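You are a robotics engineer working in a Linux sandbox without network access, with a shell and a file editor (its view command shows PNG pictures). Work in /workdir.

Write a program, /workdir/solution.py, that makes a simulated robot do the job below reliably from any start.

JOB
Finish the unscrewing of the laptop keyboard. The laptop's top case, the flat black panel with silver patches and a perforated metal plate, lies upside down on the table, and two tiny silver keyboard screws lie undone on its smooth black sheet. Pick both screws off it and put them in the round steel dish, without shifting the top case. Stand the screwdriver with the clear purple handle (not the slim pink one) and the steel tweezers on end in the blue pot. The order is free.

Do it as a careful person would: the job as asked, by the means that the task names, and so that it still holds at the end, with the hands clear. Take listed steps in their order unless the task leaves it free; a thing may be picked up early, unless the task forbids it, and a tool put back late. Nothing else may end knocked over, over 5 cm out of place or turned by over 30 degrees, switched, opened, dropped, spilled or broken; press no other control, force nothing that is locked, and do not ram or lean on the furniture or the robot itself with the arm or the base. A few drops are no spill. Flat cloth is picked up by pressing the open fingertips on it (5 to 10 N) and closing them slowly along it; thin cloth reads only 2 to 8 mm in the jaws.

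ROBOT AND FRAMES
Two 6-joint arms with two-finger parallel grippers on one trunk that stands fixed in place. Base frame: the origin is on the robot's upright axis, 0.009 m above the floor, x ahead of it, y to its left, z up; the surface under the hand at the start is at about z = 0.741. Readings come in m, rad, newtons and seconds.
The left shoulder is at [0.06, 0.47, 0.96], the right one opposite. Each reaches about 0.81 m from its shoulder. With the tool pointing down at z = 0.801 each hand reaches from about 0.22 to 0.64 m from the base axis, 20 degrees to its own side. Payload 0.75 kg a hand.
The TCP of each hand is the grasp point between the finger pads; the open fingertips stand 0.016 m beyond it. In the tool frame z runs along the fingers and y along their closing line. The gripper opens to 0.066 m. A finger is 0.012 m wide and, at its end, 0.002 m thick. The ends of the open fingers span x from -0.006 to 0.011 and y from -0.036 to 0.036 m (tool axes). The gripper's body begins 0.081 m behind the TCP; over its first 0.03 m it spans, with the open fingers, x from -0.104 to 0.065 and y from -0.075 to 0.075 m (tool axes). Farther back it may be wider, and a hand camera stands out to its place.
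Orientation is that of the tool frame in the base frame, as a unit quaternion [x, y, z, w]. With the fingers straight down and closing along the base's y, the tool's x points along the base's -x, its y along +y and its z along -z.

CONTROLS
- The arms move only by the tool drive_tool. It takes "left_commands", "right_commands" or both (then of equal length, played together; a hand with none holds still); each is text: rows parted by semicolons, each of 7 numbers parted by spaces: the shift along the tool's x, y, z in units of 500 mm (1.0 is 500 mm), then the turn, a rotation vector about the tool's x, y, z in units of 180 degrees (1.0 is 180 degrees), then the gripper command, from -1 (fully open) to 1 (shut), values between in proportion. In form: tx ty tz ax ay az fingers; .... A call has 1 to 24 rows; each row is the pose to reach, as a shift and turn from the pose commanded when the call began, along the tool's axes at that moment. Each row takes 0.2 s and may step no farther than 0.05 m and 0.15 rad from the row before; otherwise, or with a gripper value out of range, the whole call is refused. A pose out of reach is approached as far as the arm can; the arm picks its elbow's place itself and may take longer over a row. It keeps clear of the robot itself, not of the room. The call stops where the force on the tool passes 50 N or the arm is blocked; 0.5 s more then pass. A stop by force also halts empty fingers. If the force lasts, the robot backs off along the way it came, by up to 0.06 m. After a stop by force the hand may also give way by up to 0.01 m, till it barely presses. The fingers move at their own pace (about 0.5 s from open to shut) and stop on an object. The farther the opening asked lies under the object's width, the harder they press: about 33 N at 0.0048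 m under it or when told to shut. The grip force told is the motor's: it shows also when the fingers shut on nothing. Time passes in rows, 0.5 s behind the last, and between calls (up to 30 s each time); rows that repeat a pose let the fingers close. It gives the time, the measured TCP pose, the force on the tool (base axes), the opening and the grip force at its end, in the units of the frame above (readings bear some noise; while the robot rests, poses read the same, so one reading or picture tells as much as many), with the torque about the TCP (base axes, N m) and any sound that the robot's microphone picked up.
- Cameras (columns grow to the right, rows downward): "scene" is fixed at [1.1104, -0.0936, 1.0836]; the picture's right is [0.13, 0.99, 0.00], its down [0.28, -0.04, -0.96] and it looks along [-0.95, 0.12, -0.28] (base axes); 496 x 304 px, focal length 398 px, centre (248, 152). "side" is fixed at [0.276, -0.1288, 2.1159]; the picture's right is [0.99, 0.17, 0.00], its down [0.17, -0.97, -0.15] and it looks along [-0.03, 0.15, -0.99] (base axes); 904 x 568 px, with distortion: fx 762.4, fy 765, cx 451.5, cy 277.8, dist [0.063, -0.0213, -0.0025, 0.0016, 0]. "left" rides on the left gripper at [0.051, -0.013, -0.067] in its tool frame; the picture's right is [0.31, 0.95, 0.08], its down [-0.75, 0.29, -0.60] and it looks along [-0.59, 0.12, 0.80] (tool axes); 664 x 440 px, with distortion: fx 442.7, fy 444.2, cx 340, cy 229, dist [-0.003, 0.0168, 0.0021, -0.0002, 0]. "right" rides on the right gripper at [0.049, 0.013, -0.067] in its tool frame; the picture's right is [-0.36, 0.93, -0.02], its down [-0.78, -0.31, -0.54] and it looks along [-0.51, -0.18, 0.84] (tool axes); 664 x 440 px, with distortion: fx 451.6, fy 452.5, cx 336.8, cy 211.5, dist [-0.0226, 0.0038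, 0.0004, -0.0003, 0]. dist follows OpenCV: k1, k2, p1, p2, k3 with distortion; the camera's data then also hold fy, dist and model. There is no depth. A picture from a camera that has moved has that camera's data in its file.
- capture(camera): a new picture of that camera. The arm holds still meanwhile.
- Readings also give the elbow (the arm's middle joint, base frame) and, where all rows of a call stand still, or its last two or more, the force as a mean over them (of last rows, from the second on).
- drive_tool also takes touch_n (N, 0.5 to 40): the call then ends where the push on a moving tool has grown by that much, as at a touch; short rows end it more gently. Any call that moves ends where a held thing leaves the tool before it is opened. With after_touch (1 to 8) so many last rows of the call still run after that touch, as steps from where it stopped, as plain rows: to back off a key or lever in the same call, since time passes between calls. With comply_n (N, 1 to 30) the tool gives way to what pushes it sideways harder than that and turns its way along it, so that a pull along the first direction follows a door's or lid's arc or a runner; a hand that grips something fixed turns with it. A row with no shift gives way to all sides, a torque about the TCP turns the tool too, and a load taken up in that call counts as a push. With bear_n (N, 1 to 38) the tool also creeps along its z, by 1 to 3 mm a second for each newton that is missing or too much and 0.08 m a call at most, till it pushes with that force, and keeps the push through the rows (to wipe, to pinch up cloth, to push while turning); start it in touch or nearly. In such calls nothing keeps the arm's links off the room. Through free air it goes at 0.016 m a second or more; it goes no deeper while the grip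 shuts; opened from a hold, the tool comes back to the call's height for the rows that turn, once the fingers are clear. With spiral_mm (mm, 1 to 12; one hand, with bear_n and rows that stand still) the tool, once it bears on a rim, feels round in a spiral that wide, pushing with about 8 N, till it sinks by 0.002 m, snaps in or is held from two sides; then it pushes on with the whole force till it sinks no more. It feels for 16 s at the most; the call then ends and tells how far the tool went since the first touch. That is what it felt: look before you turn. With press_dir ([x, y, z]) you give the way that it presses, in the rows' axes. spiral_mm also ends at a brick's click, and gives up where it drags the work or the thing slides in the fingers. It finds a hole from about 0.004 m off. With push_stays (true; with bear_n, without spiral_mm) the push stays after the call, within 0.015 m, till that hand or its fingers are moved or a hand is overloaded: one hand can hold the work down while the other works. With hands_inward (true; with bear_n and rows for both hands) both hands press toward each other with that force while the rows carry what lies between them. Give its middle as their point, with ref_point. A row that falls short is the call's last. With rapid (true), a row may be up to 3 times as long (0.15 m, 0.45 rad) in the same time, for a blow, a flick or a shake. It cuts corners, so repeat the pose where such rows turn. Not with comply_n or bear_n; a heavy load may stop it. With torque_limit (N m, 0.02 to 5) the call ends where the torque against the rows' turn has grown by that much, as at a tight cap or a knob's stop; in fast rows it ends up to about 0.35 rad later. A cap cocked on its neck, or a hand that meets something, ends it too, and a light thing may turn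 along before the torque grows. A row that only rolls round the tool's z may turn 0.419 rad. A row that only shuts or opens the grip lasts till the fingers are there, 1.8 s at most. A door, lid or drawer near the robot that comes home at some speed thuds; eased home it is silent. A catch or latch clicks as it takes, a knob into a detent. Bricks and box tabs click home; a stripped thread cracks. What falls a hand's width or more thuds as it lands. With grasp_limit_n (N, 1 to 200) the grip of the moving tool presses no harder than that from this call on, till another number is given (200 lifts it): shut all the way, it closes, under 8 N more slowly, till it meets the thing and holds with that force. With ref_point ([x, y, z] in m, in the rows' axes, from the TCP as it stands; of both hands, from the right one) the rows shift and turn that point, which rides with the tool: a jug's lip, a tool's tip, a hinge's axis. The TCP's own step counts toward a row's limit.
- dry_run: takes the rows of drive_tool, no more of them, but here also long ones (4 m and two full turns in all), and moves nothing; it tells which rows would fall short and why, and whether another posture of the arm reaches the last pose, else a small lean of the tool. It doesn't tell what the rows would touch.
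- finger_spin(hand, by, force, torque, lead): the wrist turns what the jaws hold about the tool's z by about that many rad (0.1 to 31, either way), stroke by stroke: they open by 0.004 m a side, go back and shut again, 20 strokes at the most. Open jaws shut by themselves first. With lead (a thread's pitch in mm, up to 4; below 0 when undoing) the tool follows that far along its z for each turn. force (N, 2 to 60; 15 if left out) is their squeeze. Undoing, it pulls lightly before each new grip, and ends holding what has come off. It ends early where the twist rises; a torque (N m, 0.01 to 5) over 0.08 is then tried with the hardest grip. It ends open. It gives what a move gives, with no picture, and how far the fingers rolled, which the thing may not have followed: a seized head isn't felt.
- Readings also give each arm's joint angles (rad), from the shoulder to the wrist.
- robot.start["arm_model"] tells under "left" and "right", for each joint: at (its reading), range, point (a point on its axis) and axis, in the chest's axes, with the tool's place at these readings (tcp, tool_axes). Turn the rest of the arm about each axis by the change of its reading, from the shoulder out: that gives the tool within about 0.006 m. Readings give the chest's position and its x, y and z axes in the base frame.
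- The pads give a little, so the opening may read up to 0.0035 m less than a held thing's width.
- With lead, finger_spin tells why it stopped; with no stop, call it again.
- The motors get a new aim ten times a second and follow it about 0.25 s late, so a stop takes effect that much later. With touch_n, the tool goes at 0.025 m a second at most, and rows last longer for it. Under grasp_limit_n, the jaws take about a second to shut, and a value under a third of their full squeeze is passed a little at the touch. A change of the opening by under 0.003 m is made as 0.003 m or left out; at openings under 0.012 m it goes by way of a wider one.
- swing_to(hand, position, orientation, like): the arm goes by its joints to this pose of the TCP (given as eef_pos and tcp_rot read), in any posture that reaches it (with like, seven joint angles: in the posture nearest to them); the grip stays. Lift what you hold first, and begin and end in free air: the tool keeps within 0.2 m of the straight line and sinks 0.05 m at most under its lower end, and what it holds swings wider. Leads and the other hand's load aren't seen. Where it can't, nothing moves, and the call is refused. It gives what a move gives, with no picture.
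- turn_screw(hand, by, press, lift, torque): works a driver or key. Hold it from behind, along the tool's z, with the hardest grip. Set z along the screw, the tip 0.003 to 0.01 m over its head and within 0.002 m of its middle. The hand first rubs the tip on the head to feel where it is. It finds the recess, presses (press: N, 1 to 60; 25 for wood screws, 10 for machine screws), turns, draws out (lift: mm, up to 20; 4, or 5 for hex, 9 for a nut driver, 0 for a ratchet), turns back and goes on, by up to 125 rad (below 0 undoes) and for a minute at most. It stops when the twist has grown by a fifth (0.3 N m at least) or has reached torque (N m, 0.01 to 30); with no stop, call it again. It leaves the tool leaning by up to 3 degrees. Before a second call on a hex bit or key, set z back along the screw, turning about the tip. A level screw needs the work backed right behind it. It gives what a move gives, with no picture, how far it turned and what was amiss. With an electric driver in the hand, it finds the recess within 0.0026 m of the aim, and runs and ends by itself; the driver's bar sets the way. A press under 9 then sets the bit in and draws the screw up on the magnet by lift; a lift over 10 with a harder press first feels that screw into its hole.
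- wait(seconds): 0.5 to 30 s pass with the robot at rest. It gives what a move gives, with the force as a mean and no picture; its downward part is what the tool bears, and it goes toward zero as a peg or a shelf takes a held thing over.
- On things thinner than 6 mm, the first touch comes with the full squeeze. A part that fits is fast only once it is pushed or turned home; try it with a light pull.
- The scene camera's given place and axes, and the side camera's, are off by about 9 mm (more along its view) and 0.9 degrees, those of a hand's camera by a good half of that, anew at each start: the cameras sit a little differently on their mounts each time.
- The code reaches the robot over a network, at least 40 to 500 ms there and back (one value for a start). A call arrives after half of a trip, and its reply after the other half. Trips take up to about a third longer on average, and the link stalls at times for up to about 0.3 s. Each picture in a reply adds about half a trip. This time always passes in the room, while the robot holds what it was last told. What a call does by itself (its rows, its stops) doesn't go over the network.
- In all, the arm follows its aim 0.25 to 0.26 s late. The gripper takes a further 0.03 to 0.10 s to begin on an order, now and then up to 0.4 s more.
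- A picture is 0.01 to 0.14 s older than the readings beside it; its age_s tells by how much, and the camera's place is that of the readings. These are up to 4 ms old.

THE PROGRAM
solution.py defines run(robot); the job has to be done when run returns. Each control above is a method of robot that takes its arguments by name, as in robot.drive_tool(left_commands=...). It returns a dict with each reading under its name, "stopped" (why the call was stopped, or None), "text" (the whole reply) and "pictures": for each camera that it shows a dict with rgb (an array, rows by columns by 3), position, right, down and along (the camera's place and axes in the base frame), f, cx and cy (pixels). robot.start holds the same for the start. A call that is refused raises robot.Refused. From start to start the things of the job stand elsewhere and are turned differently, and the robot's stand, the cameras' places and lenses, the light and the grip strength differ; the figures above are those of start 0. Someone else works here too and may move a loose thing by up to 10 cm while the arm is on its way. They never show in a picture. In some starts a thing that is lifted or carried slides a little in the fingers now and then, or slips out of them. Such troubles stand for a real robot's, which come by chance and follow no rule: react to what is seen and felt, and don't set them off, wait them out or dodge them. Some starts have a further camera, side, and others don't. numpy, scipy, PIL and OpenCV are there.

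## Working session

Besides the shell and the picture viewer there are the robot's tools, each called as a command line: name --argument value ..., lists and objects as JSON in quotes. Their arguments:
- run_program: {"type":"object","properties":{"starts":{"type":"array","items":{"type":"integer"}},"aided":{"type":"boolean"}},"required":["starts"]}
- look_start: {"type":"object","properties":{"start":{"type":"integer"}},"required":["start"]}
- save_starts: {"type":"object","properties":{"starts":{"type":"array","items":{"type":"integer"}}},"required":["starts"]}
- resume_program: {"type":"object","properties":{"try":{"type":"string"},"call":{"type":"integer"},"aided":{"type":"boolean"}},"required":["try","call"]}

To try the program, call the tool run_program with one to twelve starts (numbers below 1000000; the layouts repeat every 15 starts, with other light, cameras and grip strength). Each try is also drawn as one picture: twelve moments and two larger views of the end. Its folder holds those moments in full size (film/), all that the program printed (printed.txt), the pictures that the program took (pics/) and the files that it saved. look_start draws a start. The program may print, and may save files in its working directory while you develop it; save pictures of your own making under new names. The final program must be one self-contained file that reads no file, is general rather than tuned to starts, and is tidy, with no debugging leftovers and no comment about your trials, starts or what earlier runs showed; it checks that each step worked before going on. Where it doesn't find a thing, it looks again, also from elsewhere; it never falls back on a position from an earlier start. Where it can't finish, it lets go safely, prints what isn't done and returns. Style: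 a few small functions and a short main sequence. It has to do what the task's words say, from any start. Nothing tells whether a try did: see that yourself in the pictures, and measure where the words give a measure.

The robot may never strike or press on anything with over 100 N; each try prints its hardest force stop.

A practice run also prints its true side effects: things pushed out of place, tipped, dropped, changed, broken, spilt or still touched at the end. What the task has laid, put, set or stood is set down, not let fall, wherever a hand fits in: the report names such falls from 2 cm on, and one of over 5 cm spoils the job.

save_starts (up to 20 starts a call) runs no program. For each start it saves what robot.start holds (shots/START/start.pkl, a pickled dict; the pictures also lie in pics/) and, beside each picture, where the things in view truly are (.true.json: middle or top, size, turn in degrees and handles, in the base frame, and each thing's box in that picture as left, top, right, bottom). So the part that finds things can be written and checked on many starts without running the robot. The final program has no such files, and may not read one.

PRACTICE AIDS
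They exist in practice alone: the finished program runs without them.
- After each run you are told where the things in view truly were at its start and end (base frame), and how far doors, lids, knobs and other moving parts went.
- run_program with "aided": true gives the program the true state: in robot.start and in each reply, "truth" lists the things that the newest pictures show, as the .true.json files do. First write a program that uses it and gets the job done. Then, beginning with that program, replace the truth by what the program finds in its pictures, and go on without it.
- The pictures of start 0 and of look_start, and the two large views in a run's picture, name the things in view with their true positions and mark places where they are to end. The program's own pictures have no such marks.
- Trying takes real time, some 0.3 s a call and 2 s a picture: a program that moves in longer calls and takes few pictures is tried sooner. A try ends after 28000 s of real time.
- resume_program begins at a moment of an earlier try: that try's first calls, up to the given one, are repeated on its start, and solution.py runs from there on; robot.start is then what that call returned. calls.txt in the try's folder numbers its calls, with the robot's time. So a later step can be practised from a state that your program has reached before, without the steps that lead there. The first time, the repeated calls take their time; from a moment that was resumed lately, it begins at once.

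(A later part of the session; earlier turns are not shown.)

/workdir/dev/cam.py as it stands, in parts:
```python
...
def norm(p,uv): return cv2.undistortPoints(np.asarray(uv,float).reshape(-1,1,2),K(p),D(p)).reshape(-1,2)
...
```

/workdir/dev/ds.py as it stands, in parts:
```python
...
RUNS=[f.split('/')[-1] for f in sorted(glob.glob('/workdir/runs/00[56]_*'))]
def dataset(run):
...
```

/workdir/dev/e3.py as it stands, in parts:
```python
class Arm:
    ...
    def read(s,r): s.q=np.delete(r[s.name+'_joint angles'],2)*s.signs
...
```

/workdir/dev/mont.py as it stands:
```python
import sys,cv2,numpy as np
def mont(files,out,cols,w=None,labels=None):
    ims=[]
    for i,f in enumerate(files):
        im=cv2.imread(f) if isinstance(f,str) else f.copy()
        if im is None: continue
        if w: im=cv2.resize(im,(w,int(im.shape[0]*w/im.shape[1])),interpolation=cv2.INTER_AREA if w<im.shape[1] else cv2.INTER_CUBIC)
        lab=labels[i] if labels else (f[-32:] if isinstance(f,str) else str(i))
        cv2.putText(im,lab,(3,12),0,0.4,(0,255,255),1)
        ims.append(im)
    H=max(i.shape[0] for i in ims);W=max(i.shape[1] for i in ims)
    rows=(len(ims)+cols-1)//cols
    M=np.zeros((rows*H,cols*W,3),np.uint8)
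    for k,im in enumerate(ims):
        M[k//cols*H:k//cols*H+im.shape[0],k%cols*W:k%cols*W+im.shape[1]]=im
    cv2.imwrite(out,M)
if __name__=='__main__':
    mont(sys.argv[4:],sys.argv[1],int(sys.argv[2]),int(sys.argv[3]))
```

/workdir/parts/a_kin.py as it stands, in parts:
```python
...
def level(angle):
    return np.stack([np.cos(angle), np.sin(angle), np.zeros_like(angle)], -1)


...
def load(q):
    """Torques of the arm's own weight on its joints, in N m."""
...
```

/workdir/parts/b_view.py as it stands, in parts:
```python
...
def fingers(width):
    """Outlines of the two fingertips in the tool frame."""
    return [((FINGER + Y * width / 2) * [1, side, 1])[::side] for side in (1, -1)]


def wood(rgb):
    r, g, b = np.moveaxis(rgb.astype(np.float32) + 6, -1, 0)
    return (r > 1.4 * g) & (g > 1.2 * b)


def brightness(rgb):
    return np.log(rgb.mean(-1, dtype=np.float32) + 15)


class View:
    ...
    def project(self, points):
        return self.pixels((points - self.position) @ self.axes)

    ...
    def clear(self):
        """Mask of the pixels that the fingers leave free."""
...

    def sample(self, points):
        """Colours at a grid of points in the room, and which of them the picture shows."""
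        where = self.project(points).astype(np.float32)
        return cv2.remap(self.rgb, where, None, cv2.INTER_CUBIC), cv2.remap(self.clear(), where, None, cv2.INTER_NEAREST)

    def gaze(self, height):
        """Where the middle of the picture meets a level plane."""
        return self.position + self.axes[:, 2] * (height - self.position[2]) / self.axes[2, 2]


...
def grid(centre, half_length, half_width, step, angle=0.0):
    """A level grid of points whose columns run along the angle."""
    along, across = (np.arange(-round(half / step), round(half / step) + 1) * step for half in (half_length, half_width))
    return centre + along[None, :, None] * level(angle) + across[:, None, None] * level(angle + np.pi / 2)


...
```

View /workdir/v/mos.png

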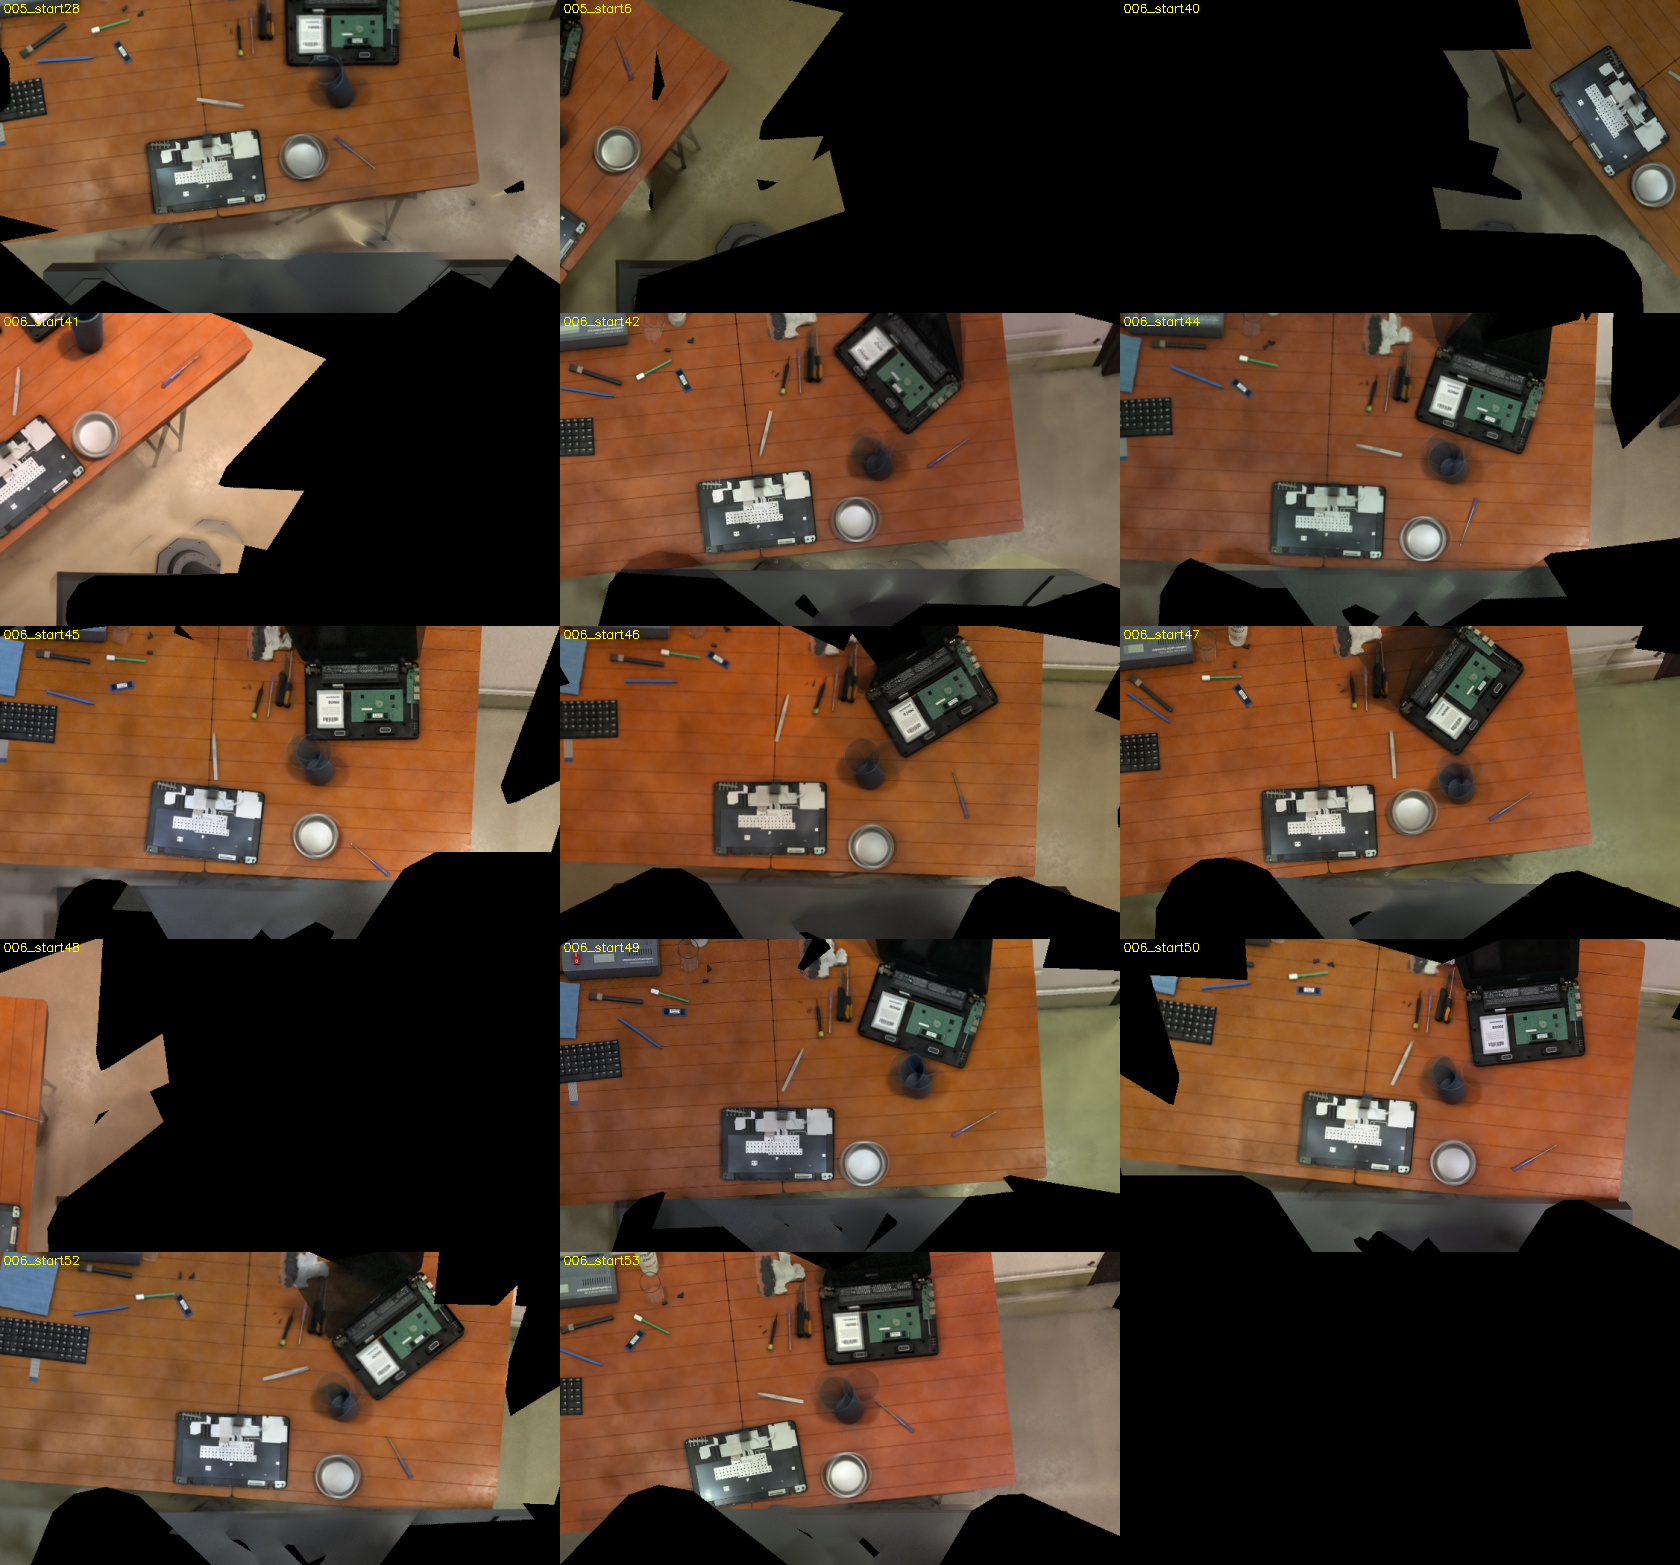

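```bash
cd /workdir && cat > dev/col.py <<'EOF'
from ds import *
D={};ims=[];lab=[]
def ch(c): c=np.asarray(c,float)+6;return np.array([np.log(c[...,0]/c[...,2]),np.log(c[...,1]/np.sqrt(c[...,0]*c[...,2])),np.log(c.mean(-1))])
for run in RUNS:
    V,T,S,table=dataset(run);k=0
    for v in V:
        w=wood(v.rgb)
        if w.mean()<.1: continue
        W=ch(np.median(v.rgb[w],0));D.setdefault('wood',[]).append(np.r_[W,W*0])
        for key,name,u,vv,dz,hl,hw in [('pot','blue tool pot',0,0,.05,.02,.02),('dish','steel screw dish',0,0,.005,.02,.02),('sheet','laptop top case',.1,-.04,.005,.015,.015),('plate','laptop top case',0,0,.005,.03,.01),('sd','clear purple screwdriver',-.04,0,.007,.015,.02),('tw','steel tweezers',-.01,0,.003,.04,.02)]:
            t=T[name];a=np.radians(t.get('yaw',0));c=np.array(t['centre'])+u*level(a)+vv*level(a+np.pi/2);c[2]=table+dz
            im,seen=v.sample(grid(c,hl,hw,.001,a))
            if seen.min()==0: continue
            px=im.reshape(-1,3)
            if key in('sd','tw'): px=px[np.argsort(ch(px)[0])[:len(px)//6]]
            c3=ch(np.median(px,0));D.setdefault(key,[]).append(np.r_[c3,c3-W])
            if key=='pot' and v.aim==name and k<2: k+=1;ims.append(v.sample(grid(c,.1,.1,.001))[0][...,::-1]);lab.append(run[-2:])
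for k,d in D.items():
    d=np.array(d);print(k,len(d))
    for i,n in enumerate(['rb','g','L','drb','dg','dL']): print('   ',n,np.percentile(d[:,i],[0,5,50,95,100]))
mont(ims,'/workdir/v/pot.png',7,labels=lab)
EOF
cd dev && python col.py
```

```text
wood 470
    rb [0.85 0.92 1.11 1.42 1.57]
    g [-0.15 -0.07  0.03  0.14  0.18]
    L [4.   4.27 4.53 4.73 5.  ]
    drb [0. 0. 0. 0. 0.]
    dg [0. 0. 0. 0. 0.]
    dL [0. 0. 0. 0. 0.]
pot 103
    rb [-0.92 -0.64 -0.25 -0.05  0.04]
    g [-0.1  -0.05  0.02  0.12  0.17]
    L [2.46 2.92 3.71 4.12 4.23]
    drb [-2.3  -1.87 -1.36 -1.09 -1.02]
    dg [-0.22 -0.13  0.02  0.16  0.18]
    dL [-1.83 -1.57 -0.86 -0.48 -0.39]
sd 106
    rb [-0.28 -0.2  -0.1   0.05  0.11]
    g [-0.31 -0.25 -0.19 -0.11 -0.06]
    L [4.27 4.35 4.56 4.78 4.86]
    drb [-1.46 -1.41 -1.2  -1.04 -0.98]
    dg [-0.35 -0.31 -0.21 -0.07 -0.01]
    dL [-0.25 -0.14 -0.    0.17  0.28]
dish 147
    rb [-0.08 -0.05  0.06  0.18  0.24]
    g [-0.05 -0.02  0.03  0.09  0.11]
    L [4.23 4.75 5.15 5.5  5.55]
    drb [-1.44 -1.31 -1.06 -0.86 -0.77]
    dg [-0.14 -0.11  0.01  0.13  0.15]
    dL [-0.25  0.24  0.65  0.91  1.06]
plate 111
    rb [-0.1  -0.08  0.    0.11  0.18]
    g [-0.06 -0.03  0.01  0.07  0.09]
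    L [4.85 5.02 5.44 5.56 5.56]
    drb [-1.48 -1.43 -1.14 -0.97 -0.88]
    dg [-0.14 -0.13 -0.03  0.1   0.13]
    dL [0.38 0.53 0.92 1.25 1.44]
tw 91
    rb [-0.07 -0.04  0.1   0.24  0.28]
    g [-0.06 -0.04  0.02  0.08  0.1 ]
    L [4.64 4.75 5.12 5.54 5.56]
    drb [-1.3  -1.25 -1.   -0.87 -0.85]
    dg [-0.14 -0.11  0.01  0.12  0.15]
    dL [0.09 0.27 0.59 1.   1.21]
sheet 64
    rb [-0.35 -0.29 -0.12  0.02  0.08]
    g [-0.05 -0.04  0.01  0.09  0.09]
    L [3.62 3.88 4.43 5.02 5.37]
    drb [-1.64 -1.57 -1.26 -1.1  -0.93]
    dg [-0.17 -0.15 -0.03  0.12  0.13]
    dL [-0.81 -0.57 -0.12  0.55  0.72]
```

View /workdir/v/pot.png

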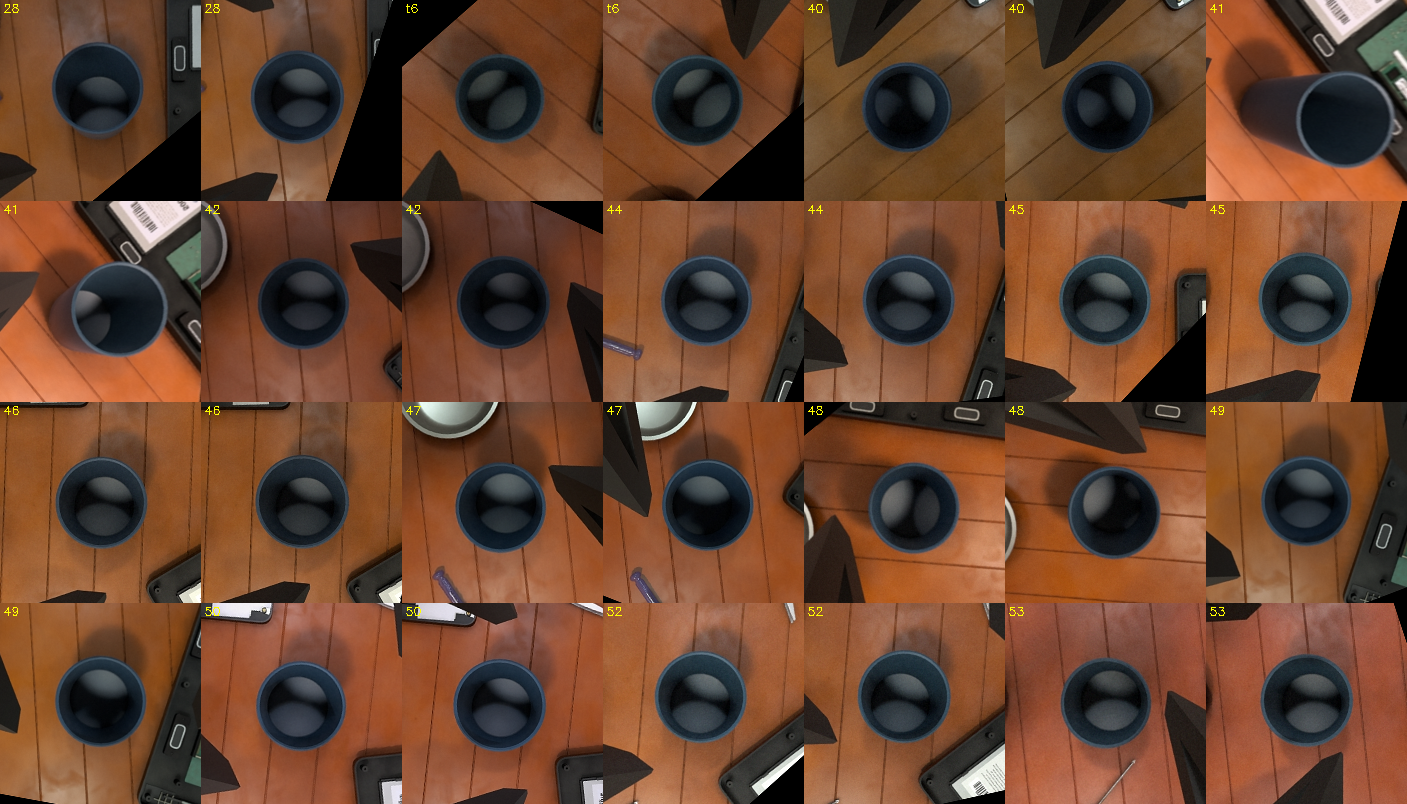

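View /workdir/dev/case_tpl.png

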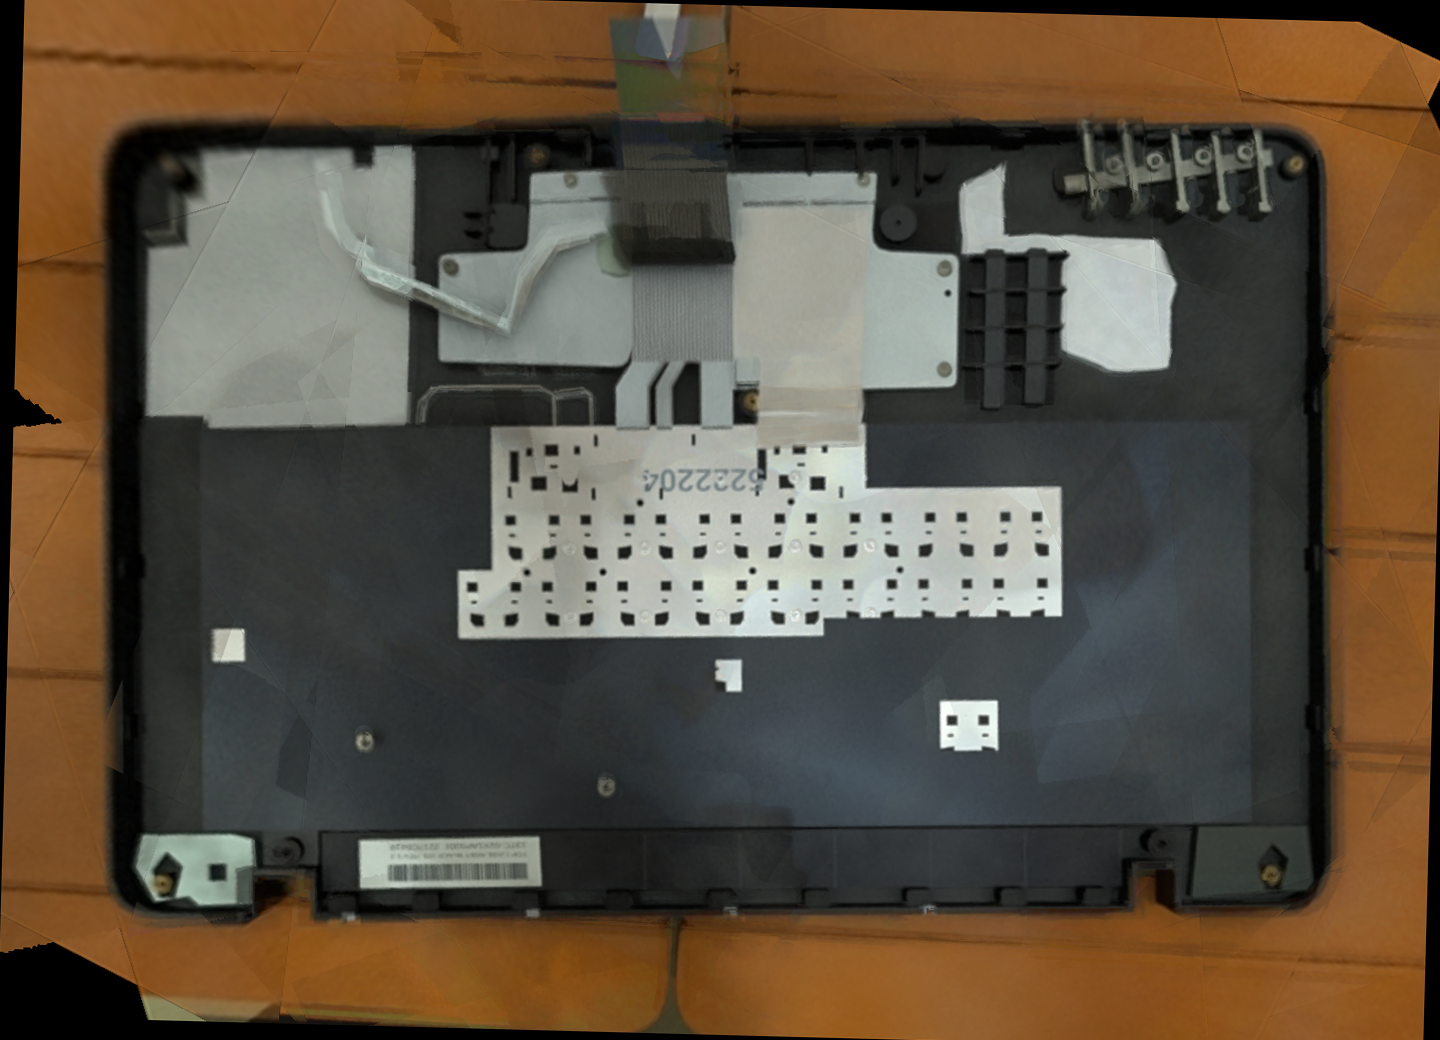

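```bash
cd /workdir && python - <<'EOF'
import json,glob,numpy as np
D={}
for f in glob.glob('shots/*/pics/*side.true.json'):
    J=json.load(open(f))
    J=J if isinstance(J,list) else J.get('things',J)
    for t in J:
        D.setdefault(t['name'],[]).append(t['size'])
for k,v in D.items(): print(k,len(v),np.min(v,0),np.max(v,0))
EOF
cat > parts/c_find.py <<'EOF'


# ---------------------------------------------------------------- finding things

WOOD, OTHER, STEEL, DARK, BLUE, PURPLE = range(6)


def ramp(value, low, high):
    return np.clip((value - low) / (high - low), 0, 1)


def materials(rgb):
    """How much each pixel looks like each of the six materials."""
    r, g, b = np.moveaxis(np.log(rgb.astype(np.float32) + 6), -1, 0)
    other, light = ramp(r - b, 0.8, 0.35), ramp(brightness(rgb), 4.4, 4.9)
    purple = other * ramp((r + b) / 2 - g, 0.04, 0.14)
    steel = (other - purple) * light * ramp(b - r, 0.5, 0.25)
    return np.stack([1 - other, other, steel, other * (1 - light), ramp(b - r, 0.05, 0.35) * (1 - light), purple], -1)


def box(left, right, low, high):
    """A region, as a function that tells how many mm a point lies inside it."""
    return lambda u, v: np.minimum(np.minimum(u - left, right - u), np.minimum(v - low, high - v))


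def disc(radius):
    return lambda u, v: radius - np.hypot(u, v)


def around(region, near, far):
    return lambda u, v: np.minimum(-region(u, v) - near, region(u, v) + far)


def union(*regions):
    return lambda u, v: np.max([region(u, v) for region in regions], 0)


def blade(u, v):
    return np.minimum(box(-62, 62, -4.2, 4.2)(u, v), (72 - u) / 9 - abs(v))


def black_sheet(u, v):
    return np.minimum(box(-142, 142, -77, 24)(u, v), -union(PLATE, PATCHES)(u, v))


PLATE = union(box(-57, 36, -24, 24), box(-57, 85, -24, 8), box(-65, 26, -29, -13))
PATCHES = union(box(-127, -119, -35, -27), box(-1, 6, -43, -35), box(55, 70, -58, -45))
HANDLE, SHAFT = box(-67, -3, -6, 6), box(0, 66, -1.5, 1.5)

# A kind of thing: its half size, the heights at which its outline shows, and what its regions are made of.
Kind = namedtuple("Kind", "name radius heights round parts")
CASE = Kind("top case", 0.2, [SHEET], False, [
    (STEEL, PLATE), (STEEL, box(-143, -77, 26, 93)), (DARK, black_sheet), (DARK, box(115, 145, 0, 70)),
    (OTHER, around(box(-151, 151, -99, 99), -10, 0)), (WOOD, around(box(-151, 151, -99, 99), 0, 10))])
DISH = Kind("dish", 0.075, [0.021], True, [
    (STEEL, disc(45)), (OTHER, around(disc(58), -8, 0)), (WOOD, around(disc(58), 0, 10))])
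POT = Kind("pot", 0.055, [0.04, 0.085], True, [
    (DARK, disc(39)), (BLUE, around(disc(39), -8, 0)), (WOOD, around(disc(39), 0, 10))])
SCREWDRIVER = Kind("screwdriver", 0.078, [0.006], False, [
    (PURPLE, HANDLE), (OTHER, union(HANDLE, SHAFT)), (OTHER, SHAFT), (WOOD, around(union(HANDLE, SHAFT), 1, 6))])
TWEEZERS = Kind("tweezers", 0.072, [0.003], False, [
    (STEEL, blade), (STEEL, box(-62, -50, -4, 4)), (WOOD, around(blade, 1, 7))])
Found = namedtuple("Found", "centre angle score")


def mosaic(views, points, heights):
    """A top-down map of materials; wood shows wherever it is seen at one of the heights."""
    total, weights = np.zeros(points.shape[:2] + (6,), np.float32), np.full(points.shape[:2], 1e-9, np.float32)
    for view in views:
        layers, seen = zip(*(view.sample(points + Z * height) for height in heights))
        seen = np.all(seen, 0)
        layers = materials(np.array(layers)[:, seen])
        layers[..., WOOD] = layers[..., WOOD].max(0)
        weight = np.linalg.norm(points[seen] - view.position, axis=1)**-4
        total[seen] += layers.min(0) * weight[:, None]
        weights[seen] += weight
    return total / weights[..., None]


def best_fit(kind, views, centre, reach, step, angles):
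    """The place and angle, within reach of the centre, at which all parts of the thing fit best."""
    cells = round(kind.radius / step)
    points = grid(centre, reach + cells * step, reach + cells * step, step)
    layers, best = cv2.split(mosaic(views, points, kind.heights)), Found(centre, 0.0, 0.0)
    for angle in [0.0] if kind.round else angles:
        u, v, _ = np.moveaxis(1000 * grid(0, cells * step, cells * step, step, -angle), -1, 0)
        score = 1
        for material, region in kind.parts:
            stamp = np.float32(ramp(region(u, v), -500 * step, 500 * step))
            score = score * cv2.matchTemplate(layers[material], stamp / stamp.sum(), cv2.TM_CCORR)
        _, top, _, (column, row) = cv2.minMaxLoc(score)
        if top > best.score:
            best = Found(points[row + cells, column + cells], angle, top)
    return best


def find(kind, views, centre, reach):
    """Look for a thing in the pictures, first coarsely and then finely."""
    step = np.clip(kind.radius / 35, 0.002, 0.005)
    rough = best_fit(kind, views, centre, reach, step, np.radians(np.arange(0, 360, 4)))
    angles = rough.angle + np.radians(np.add.outer([0, 180], np.arange(-3, 3.1, 0.5)).ravel())
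    return best_fit(kind, views, rough.centre, 0.01, step / 4, angles)
EOF
sed -i '1i from collections import namedtuple\n' parts/a_kin.py
cat > dev/t_find.py <<'EOF'
from ds import *
K={'laptop top case':CASE,'steel screw dish':DISH,'blue tool pot':POT,'clear purple screwdriver':SCREWDRIVER,'steel tweezers':TWEEZERS}
def err(f,t,k):
    return '%.2f(%3.0f %3.0f %4.1f)'%(f.score,*(f.centre-t['centre'])[:2]*1000,0 if k.round else (np.degrees(f.angle)-t['yaw']+180)%360-180)
for run in RUNS[int(sys.argv[1])::2]:
    V,T,S,table=dataset(run);W=[v for v in V if not v.aim];G=np.array([v.gaze(table) for v in W]);c=(G.max(0)+G.min(0))/2;reach=(G.max(0)-c).max()+.2
    for n,k in K.items():
        t=time.time();f=find(k,W,c,reach);dt=time.time()-t
        print(run[-2:],k.name[:5].ljust(5),'%.0fs'%dt,err(f,T[n],k),*[err(find(k,[v],f.centre,.13),T[n],k) for v in V if v.aim==n and k is not CASE][:4])
EOF
cd dev; export OMP_NUM_THREADS=1; python t_find.py 0 > /tmp/a & python t_find.py 1 > /tmp/b; wait; cat /tmp/a /tmp/b | sort -k2,2 -s
```

```text
28 dish  1s 0.74( -4  -3  0.0) 0.61( -3  -4  0.0) 0.32( -3  -0  0.0) 0.40( -2  -7  0.0) 0.65( -3  -4  0.0)
40 dish  0s 0.72(  3   4  0.0) 0.44(  3   6  0.0) 0.45(  2   5  0.0) 0.37(  2   5  0.0)
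42 dish  1s 0.65(  4   1  0.0) 0.55(  4   2  0.0) 0.58(  4  -0  0.0) 0.42(  4   2  0.0) 0.77(  3   0  0.0)
45 dish  1s 0.75( -1  -1  0.0) 0.74(  0  -2  0.0) 0.68(  1  -1  0.0) 0.59(  1  -2  0.0) 0.79(  0  -1  0.0)
47 dish  1s 0.81(  1   2  0.0) 0.63(  2   1  0.0) 0.57(  2   1  0.0) 0.43(  1   3  0.0) 0.67(  1   2  0.0)
49 dish  1s 0.65( -2  -1  0.0) 0.66( -2  -2  0.0) 0.54( -2  -1  0.0) 0.42( -2  -1  0.0) 0.37( -2  -2  0.0)
52 dish  1s 0.67( -3  -2  0.0) 0.68( -2  -4  0.0) 0.59( -2  -1  0.0) 0.65( -1  -3  0.0) 0.63( -3  -1  0.0)
t6 dish  0s 0.71( -5  -1  0.0) 0.68( -5  -2  0.0) 0.49( -5  -3  0.0) 0.39( -5  -3  0.0)
41 dish  0s 0.76( -3   9  0.0) 0.78( -2   9  0.0) 0.56( -3   9  0.0) 0.59( -2   8  0.0)
44 dish  1s 0.60(  2  -1  0.0) 0.65(  2  -2  0.0) 0.51(  2  -2  0.0) 0.21(  2  -1  0.0) 0.56(  1  -3  0.0)
46 dish  1s 0.75(  2   0  0.0) 0.64(  2   0  0.0) 0.60(  3   0  0.0) 0.63(  3   0  0.0) 0.69(  4   2  0.0)
48 dish  0s 0.86(  6   4  0.0) 0.77(  7   4  0.0) 0.73(  6   4  0.0) 0.58(  6   4  0.0)
50 dish  1s 0.73( -2   2  0.0) 0.66( -2   1  0.0) 0.55( -2   2  0.0) 0.53( -2   1  0.0) 0.76( -3   1  0.0)
53 dish  1s 0.66(  3  -3  0.0) 0.59(  3  -2  0.0) 0.59(  3  -4  0.0) 0.43(  3  -1  0.0) 0.46(  3  -4  0.0)
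28 pot   2s 0.12(-16   7  0.0) 0.55( -2  -3  0.0) 0.75( -2  -3  0.0) 0.29( -3  -0  0.0)
40 pot   1s 0.29(  1   4  0.0) 0.77(  2   5  0.0) 0.82(  2   5  0.0) 0.66(  0   5  0.0)
42 pot   2s 0.20(  3   1  0.0) 0.80(  4  -0  0.0) 0.80(  4   0  0.0) 0.77(  5   0  0.0) 0.46(  3  -1  0.0)
45 pot   2s 0.19( -3   2  0.0) 0.61( -2  -0  0.0) 0.61( -1  -0  0.0) 0.66( -1  -0  0.0) 0.37( -2  -3  0.0)
47 pot   3s 0.26( -0   4  0.0) 0.77(  1   3  0.0) 0.75(  2   2  0.0) 0.67(  1   3  0.0) 0.48(  0   2  0.0)
49 pot   2s 0.25( -4  -2  0.0) 0.79( -1  -3  0.0) 0.78( -0  -4  0.0) 0.75( -1  -3  0.0)
52 pot   2s 0.23( -4  -2  0.0) 0.56( -4  -2  0.0) 0.61( -3  -3  0.0) 0.71( -2  -4  0.0)
t6 pot   1s 0.03( -6   2  0.0) 0.75( -4  -1  0.0) 0.77( -3  -1  0.0) 0.78( -4  -1  0.0)
41 pot   1s 0.05(-18  15  0.0) 0.15( -3  15  0.0) 0.26( -4  15  0.0) 0.31( -1  13  0.0)
44 pot   2s 0.23(  1   0  0.0) 0.65(  3  -1  0.0) 0.67(  3  -1  0.0) 0.64(  3  -1  0.0) 0.58(  3  -1  0.0)
46 pot   2s 0.19(  1   2  0.0) 0.65(  3   2  0.0) 0.68(  2   2  0.0) 0.62(  3   1  0.0) 0.44(  2   1  0.0)
48 pot   1s 0.25(  7   9  0.0) 0.66(  7   6  0.0) 0.69(  7   5  0.0) 0.67(  7   6  0.0)
50 pot   1s 0.22( -5   4  0.0) 0.66( -2   3  0.0) 0.70( -2   3  0.0) 0.72( -2   5  0.0) 0.47( -3   2  0.0)
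53 pot   2s 0.20(  1  -1  0.0) 0.62(  3  -2  0.0) 0.60(  3  -1  0.0) 0.58(  3  -2  0.0) 0.66(  4  -2  0.0)
28 screw 3s 0.64( -0  -4 -0.5) 0.61( -0  -3 -1.0) 0.52( -1  -2 -0.5) 0.42(  3  -8 -1.0)
40 screw 2s 0.50( -0   4  0.5) 0.32( -7  12  1.0) 0.30( -8  12  1.0) 0.50( -0   4  1.0)
42 screw 3s 0.59(  4  -1  0.5) 0.68(  4  -1  0.0) 0.66(  4  -1  0.0) 0.37(  5   1  0.0)
45 screw 3s 0.55( -2   0  0.5) 0.48( -1   0  0.0) 0.53( -1   0  0.0) 0.55( -1   1  0.0) 0.68( -1  -1  0.0)
47 screw 3s 0.50( -1   1  0.5) 0.31( -0   3  0.5) 0.54( -1   1  0.5) 0.19( -1   1  0.0)
49 screw 3s 0.61( -1  -4 -0.5) 0.65( -1  -3 -0.5) 0.63( -1  -4 -0.5) 0.67( -3  -4 -0.5)
52 screw 2s 0.39(390 -794 -70.0) 0.00(390 -794 30.0) 0.00(390 -794 30.0)
t6 screw 2s 0.41(-11  -0 -0.5) 0.53( -5  -2 -0.5) 0.32(-13   0 -0.5) 0.37(-10  -0 -0.5)
41 screw 2s 0.52( -8  11  1.0) 0.47( -6  14  0.5) 0.52( -7  12  0.0) 0.44( -7  12  0.0)
44 screw 3s 0.57(  4  -1  0.0) 0.51(  4  -0  0.0) 0.50(  4  -0  0.0) 0.42(  7   1  0.0) 0.40(  2  -0  0.5)
46 screw 3s 0.34(304 -831 108.5) 0.00(304 -831 18.0) 0.00(304 -831 18.0) 0.00(304 -831 18.0)
48 screw 2s 0.53(  5   3  0.0) 0.48(  5   5  0.0) 0.40(  5   4  0.0) 0.45(  5   4  0.0)
50 screw 2s 0.63( -4   0  1.0) 0.61( -4   1  1.0) 0.60( -5   1  1.0) 0.36( -5   1  0.5)
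53 screw 3s 0.53(  3  -1 -1.0) 0.47( -0   4 -0.5) 0.54(  3  -1 -0.5) 0.32(  1   3 -0.5) 0.27( -4   8 -0.5)
28 top c 2s 0.44( -5  -4  0.0)
40 top c 1s 0.55(  4   6  1.0)
42 top c 2s 0.42(  3   0  0.0)
45 top c 2s 0.32( -1  -1  0.5)
47 top c 2s 0.57(  3   2  0.0)
49 top c 2s 0.49( -5  -1 -0.5)
52 top c 2s 0.36( -5  -2 -0.5)
t6 top c 1s 0.42( -6  -0  0.5)
41 top c 1s 0.49( -1   8  1.5)
44 top c 2s 0.54(  1  -1  0.0)
46 top c 2s 0.59(  4   1  0.5)
48 top c 1s 0.50(  6   1  0.5)
50 top c 1s 0.34( -0   0  0.5)
53 top c 2s 0.28(  2  -2  0.0)
28 tweez 2s 0.68( -4  -1 -2.0) 0.81( -3   3  0.0) 0.62( -1 -24 179.5) 0.56(  1 -32 -180.0)
40 tweez 2s 0.57( 15 -11 177.5) 0.53( -3  13  0.0) 0.52(  1   7  0.0) 0.55( -5  16 -0.5)
42 tweez 4s 0.76(  2  -0 -0.5) 0.96(  2  -0 -0.5) 0.96(  3   0 -0.5)
45 tweez 2s 0.81( -1  -0 -0.5) 0.73(-20   0 179.5) 0.94( -0  -1 -0.5)
47 tweez 4s 0.86(  2   3  0.5) 0.98(  3   3  0.5) 0.71( 29   1  0.0) 0.99(  3   3  0.5) 0.99(  3   3  0.5)
49 tweez 3s 0.83( -4  -3 -0.5) 0.94( -4  -3  0.0) 0.71(-29 -14 -180.0) 0.71(-27 -13 -180.0)
52 tweez 2s 0.71( -2  -3 -2.0) 0.64( -4  -2  0.0) 0.60(-10 -22 -180.0) 0.83( -4  -3  0.0) 0.95( -4  -2 -0.5)
t6 tweez 2s 0.86( -5  -1  1.0) 0.97( -5  -1  0.0) 0.84( -5  -2  0.5) 0.44(  1  18 -179.5)
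41 tweez 2s 0.75(  3  12  0.0) 0.92(  5  13  1.0) 0.94(  3  12  1.0) 0.84( 16  15  1.0)
44 tweez 3s 0.73(  3  -1  1.5) 0.82(  2  -1  0.0) 0.76(  2  -0  0.0) 0.67(  2  -0  0.0) 0.80(  3  -2  0.5)
46 tweez 2s 0.92(  5   4  0.5) 0.99(  5   4  0.0) 0.99(  5   4  0.0) 0.76(-15  -1 -180.0)
48 tweez 2s 0.90( 10   2 -0.5) 0.92( 11   1  0.5) 0.92( 12   0  1.0) 0.58( -5  15 -179.0)
50 tweez 2s 0.76(  0   4  0.0) 0.89( -0   4  0.5) 0.78(-21  -8 -179.5) 0.98( -1   3  0.5) 0.98( -1   4  1.0)
53 tweez 3s 0.85(  3  -3  1.5) 0.94(  3  -3  0.5) 0.93(  3  -3  0.5)Traceback (most recent call last):
  File "<stdin>", line 7, in <module>
KeyError: 'size'
```

```bash
cd /workdir && python - <<'EOF'
import json,glob,numpy as np
D={}
for f in glob.glob('shots/*/pics/*.true.json'):
    J=json.load(open(f))
    J=J if isinstance(J,list) else J.get('things',J)
    for t in J:
        if 'size' in t: D.setdefault(t['name'],[]).append(t['size']+[t.get('tilt',0)])
for k,v in D.items(): print(k,len(v),np.min(v,0),np.max(v,0))
EOF
cat > dev/col2.py <<'EOF'
from ds import *
ims=[]
def ch(c): c=np.asarray(c,float)+.01;return np.array([np.log(c[...,0]/c[...,2]),np.log(c[...,1]/np.sqrt(c[...,0]*c[...,2]))])
A=[]
for run in RUNS:
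    V,T,S,table=dataset(run)
    if run[-2:] in('52','46'):
        c=np.array(T['clear purple screwdriver']['centre'])+({'52':[.39,-.794,0],'46':[.304,-.831,0]}[run[-2:]])
        for v in V:
            im,seen=v.sample(grid(c,.12,.12,.001))
            if seen[120,120] and len(ims)<6: ims.append(im[...,::-1])
    for h in('left','right'):
      D={}
      for v in V:
        if v.arm.name!=h: continue
        m=cv2.erode(1-v.clear(),np.ones((25,25)))[10:-10,10:-10]>0
        D.setdefault('fing',[]).append(ch(v.rgb[10:-10,10:-10][m].mean(0)))
        for key,name,u,vv,dz,hl,hw in [('pot','blue tool pot',0,0,.05,.03,.03),('dish','steel screw dish',0,0,.005,.02,.02),('sd','clear purple screwdriver',-.04,0,.007,.015,.02)]:
            t=T[name];a=np.radians(t.get('yaw',0));c=np.array(t['centre'])+u*level(a)+vv*level(a+np.pi/2);c[2]=table+dz
            im,seen=v.sample(grid(c,hl,hw,.001,a))
            if seen.min()==0: continue
            px=im.reshape(-1,3)
            if key in('sd','tw','pot'): px=px[np.argsort(ch(px+5.)[0])[:len(px)//6]]
            D.setdefault(key,[]).append(ch(np.mean(px,0)))
      if len(D)==4: A.append(np.concatenate([np.median(D[k],0) for k in('fing','dish','sd','pot')]))
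A=np.array(A);print(A.mean(0),A.std(0));B=A-np.tile(A[:,:2],4);print(B.mean(0),B.std(0))
mont(ims,'/workdir/v/a.png',6)
EOF
cd dev; python col2.py
```

```text
steel screw dish 160 [0.118 0.115 0.023 0.   ] [0.118 0.115 0.023 0.   ]
clear purple screwdriver 160 [0.135 0.014 0.014 2.   ] [0.135 0.014 0.014 2.   ]
blue tool pot 160 [0.08  0.078 0.085 0.   ] [0.08  0.078 0.085 0.   ]
steel tweezers 148 [0.125 0.008 0.001 0.   ] [0.125 0.008 0.001 0.   ]
old laptop keyboard 140 [0.264 0.141 0.006 0.   ] [0.264 0.141 0.006 0.   ]
laptop top case 132 [0.302 0.198 0.008 0.   ] [0.302 0.198 0.008 0.   ]
right laptop speaker 100 [0.05  0.016 0.008 0.   ] [0.05  0.016 0.008 0.   ]
left laptop speaker 56 [0.05  0.018 0.008 0.   ] [0.05  0.018 0.008 0.   ]
keyboard screw 52 [0.004 0.004 0.003 0.   ] [0.004 0.004 0.003 0.   ]
yellow-capped precision screwdriver 12 [0.105 0.011 0.011 1.   ] [0.105 0.011 0.011 1.   ]
hard drive 24 [0.07  0.1   0.007 0.   ] [0.07  0.1   0.007 0.   ]
memory module 8 [0.068 0.022 0.003 0.   ] [0.068 0.022 0.003 0.   ]
[ 0.31  0.01  0.06  0.04 -0.08 -0.17 -0.93  0.13] [0.09 0.04 0.07 0.04 0.08 0.04 0.2  0.06]
[ 0.    0.   -0.25  0.02 -0.39 -0.18 -1.24  0.12] [0.   0.   0.05 0.01 0.07 0.03 0.17 0.05]
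```

View /workdir/v/a.png

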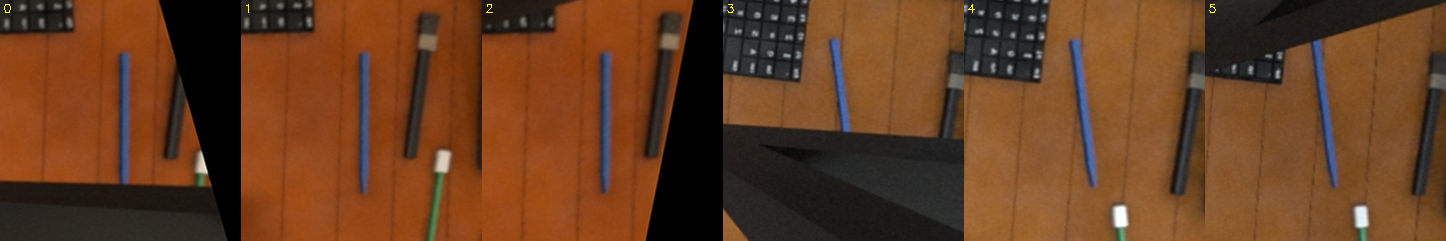

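```bash
cd /workdir && python - <<'EOF'
s=open('parts/c_find.py').read()
a=s.index('def materials');b=s.index('def box')
s=s[:a]+'''def materials(rgb):
    """How much each pixel looks like each of the six materials."""
    r, g, b = np.moveaxis(np.log(rgb.astype(np.float32) + 4), -1, 0)
    other, light = ramp(r - b, 0.8, 0.35), ramp(brightness(rgb), 4.4, 4.9)
    pale, violet = other * ramp(b - r, 0.6, 0.3), ramp((r + b) / 2 - g, 0.04, 0.14)
    return np.stack([1 - other, other, pale * (1 - violet) * light, other * (1 - light),
                     ramp(b - r, 0.0, 0.35) * (1 - light), pale * violet * ramp(brightness(rgb), 3.5, 3.9)], -1)


'''+s[b:]
s=s.replace('''    (PURPLE, HANDLE), (OTHER, union(HANDLE, SHAFT)), (OTHER, SHAFT), (WOOD, around(union(HANDLE, SHAFT), 1, 6))])''','''    (PURPLE, HANDLE), (OTHER, around(HANDLE, -2, 0)), (OTHER, SHAFT),
    (WOOD, around(union(HANDLE, SHAFT), 1, 6)), (WOOD, union(box(5, 45, 3, 6), box(5, 45, -6, -3)))])''')
s=s.replace("layers = materials(np.array(layers)[:, seen])","layers = materials(np.array(layers)[:, seen] * view.balance())")
s=s.replace("def best_fit(kind, views, centre, reach, step, angles):","def best_fit(kind, views, centre, reach, step, angles, ruled_out=()):")
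s=s.replace('''        score = 1
''','''        score = allowed
''').replace('''    for angle in [0.0] if''','''    places = points[cells:-cells, cells:-cells]
    allowed = np.prod([np.linalg.norm(places - place, axis=-1) > 0.06 for place in ruled_out], 0)
    for angle in [0.0] if''').replace("points[row + cells, column + cells]","places[row, column]")
s=s.replace("def find(kind, views, centre, reach):","def find(kind, views, centre, reach, ruled_out=()):").replace("np.arange(0, 360, 4)))","np.arange(0, 360, 4)), ruled_out)")
s=s.replace("(WOOD, around(disc(39), 0, 10))])","(WOOD, around(disc(39), 0, 15))])").replace('[0.04, 0.085]','[0.03, 0.085]')
open('parts/c_find.py','w').write(s)
s=open('parts/b_view.py').read()
s=s.replace('''    def sample(self''','''    def balance(self):
        """Gains that take a green or magenta cast out of the picture, judged by the black fingers."""
        r, g, b = np.median(self.rgb[self.clear() == 0], 0) + 4
        return np.array([1, np.clip(np.sqrt(r * b) / g, 0.9, 1.1), 1])

    def sample(self''')
open('parts/b_view.py','w').write(s)
EOF
cat > dev/t_find.py <<'EOF'
from ds import *
K={'laptop top case':CASE,'steel screw dish':DISH,'blue tool pot':POT,'clear purple screwdriver':SCREWDRIVER,'steel tweezers':TWEEZERS}
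def err(f,t,k):
    return '%.2f(%2.0f %3.0f)'%(f.score,np.linalg.norm((f.centre-t['centre'])[:2])*1000,0 if k.round else (np.degrees(f.angle)-t['yaw']+180)%360-180)
for run in RUNS[int(sys.argv[1])::2]:
    V,T,S,table=dataset(run);W=[v for v in V if not v.aim];G=np.array([v.gaze(table) for v in W]);c=(G.max(0)+G.min(0))/2;reach=(G.max(0)-c).max()+.2;o=[]
    for n,k in K.items():
        f=find(k,W,c,reach);g=find(k,W,c,reach,[f.centre+level(f.angle)*d for d in(-.05,0,.05)]);o.append(err(f,T[n],k)+' %.2f|'%g.score)
    print(run[-2:],*o)
EOF
cd dev; export OMP_NUM_THREADS=1; python t_find.py 0 > /tmp/a & python t_find.py 1 > /tmp/b; wait; cat /tmp/a /tmp/b
```

```text
28 0.44( 6   0) 0.07| 0.75( 5   0) 0.26| 0.15( 8   0) 0.05| 0.58( 4  -0) 0.08| 0.68( 4  -2) 0.60|
40 0.52( 8   1) 0.04| 0.72( 5   0) 0.24| 0.32( 4   0) 0.05| 0.49( 3   0) 0.11| 0.53(19 178) 0.26|
42 0.44( 3   0) 0.07| 0.67( 4   0) 0.27| 0.23( 3   0) 0.04| 0.44( 4   0) 0.10| 0.79( 2  -0) 0.56|
45 0.32( 1   0) 0.08| 0.76( 1   0) 0.25| 0.22( 4   0) 0.05| 0.40( 1   0) 0.09| 0.81( 1  -0) 0.54|
47 0.56( 4   0) 0.07| 0.81( 2   0) 0.24| 0.27( 4   0) 0.03| 0.40( 2   0) 0.08| 0.86( 4   0) 0.48|
49 0.49( 5  -0) 0.08| 0.66( 2   0) 0.23| 0.27( 5   0) 0.07| 0.52( 3  -0) 0.08| 0.81( 4  -0) 0.45|
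52 0.36( 5  -0) 0.08| 0.69( 3   0) 0.25| 0.25( 5   0) 0.05| 0.44( 3   0) 0.18| 0.71( 3  -2) 0.54|
t6 0.43( 6   0) 0.05| 0.71( 5   0) 0.25| 0.03(233   0) 0.03| 0.31( 8  -0) 0.09| 0.85( 6   1) 0.27|
41 0.48( 8   2) 0.02| 0.78(10   0) 0.27| 0.01(19   0) 0.00| 0.41(14   1) 0.07| 0.86(12   0) 0.61|
44 0.56( 2   0) 0.07| 0.61( 2   0) 0.27| 0.26( 1   0) 0.04| 0.49( 3   0) 0.11| 0.74( 4   2) 0.46|
46 0.58( 4   0) 0.05| 0.76( 2   0) 0.22| 0.20( 3   0) 0.03| 0.25( 2   0) 0.09| 0.92( 7   0) 0.43|
48 0.49( 6   0) 0.02| 0.86( 7   0) 0.26| 0.24(11   0) 0.07| 0.37( 6   0) 0.06| 0.89(10  -0) 0.31|
50 0.35( 1   0) 0.08| 0.75( 2   0) 0.26| 0.24( 6   0) 0.04| 0.48( 4   1) 0.12| 0.82( 4   0) 0.66|
53 0.29( 3   0) 0.08| 0.67( 4   0) 0.26| 0.23( 1   0) 0.03| 0.44( 4  -1) 0.08| 0.79( 4   2) 0.48|
```

```bash
cd /workdir && cat > dev/t2.py <<'EOF'
from ds import *
ims=[];lab=[];P=[]
for run in RUNS:
    if run[-2:] not in('28','41','50','42','t6','40'): continue
    V,T,S,table=dataset(run);W=[v for v in V if not v.aim];G=np.array([v.gaze(table) for v in W]);c=(G.max(0)+G.min(0))/2;reach=(G.max(0)-c).max()+.2;o=[]
    k=TWEEZERS;f=find(k,W,c,reach);g=find(k,W,c,reach,[f.centre+level(f.angle)*d for d in(-.05,0,.05)]);n=0
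    for v in sorted(V,key=lambda v:np.linalg.norm(v.position-g.centre)):
        im,seen=v.sample(grid(g.centre,.085,.022,.0005,g.angle))
        if seen.mean()>.97 and n<2: n+=1;ims.append(im[...,::-1]);lab.append('%s %.2f'%(run[-2:],find(k,[v],g.centre,.02).score))
    if run[-2:] in('41','t6'):
        p=np.array(T['blue tool pot']['centre'])
        for v in sorted(W,key=lambda v:np.linalg.norm(v.project(p)-v.middle))[:2]: P.append(v.rgb[...,::-1])
mont(ims,'/workdir/v/a.png',4,labels=lab);mont(P,'/workdir/v/b.png',4,340)
mont(['/workdir/v/a.png','/workdir/v/b.png'],'/workdir/v/a.png',1,labels=['',''])
EOF
cd dev; python t2.py
```

```text
(no output)
```

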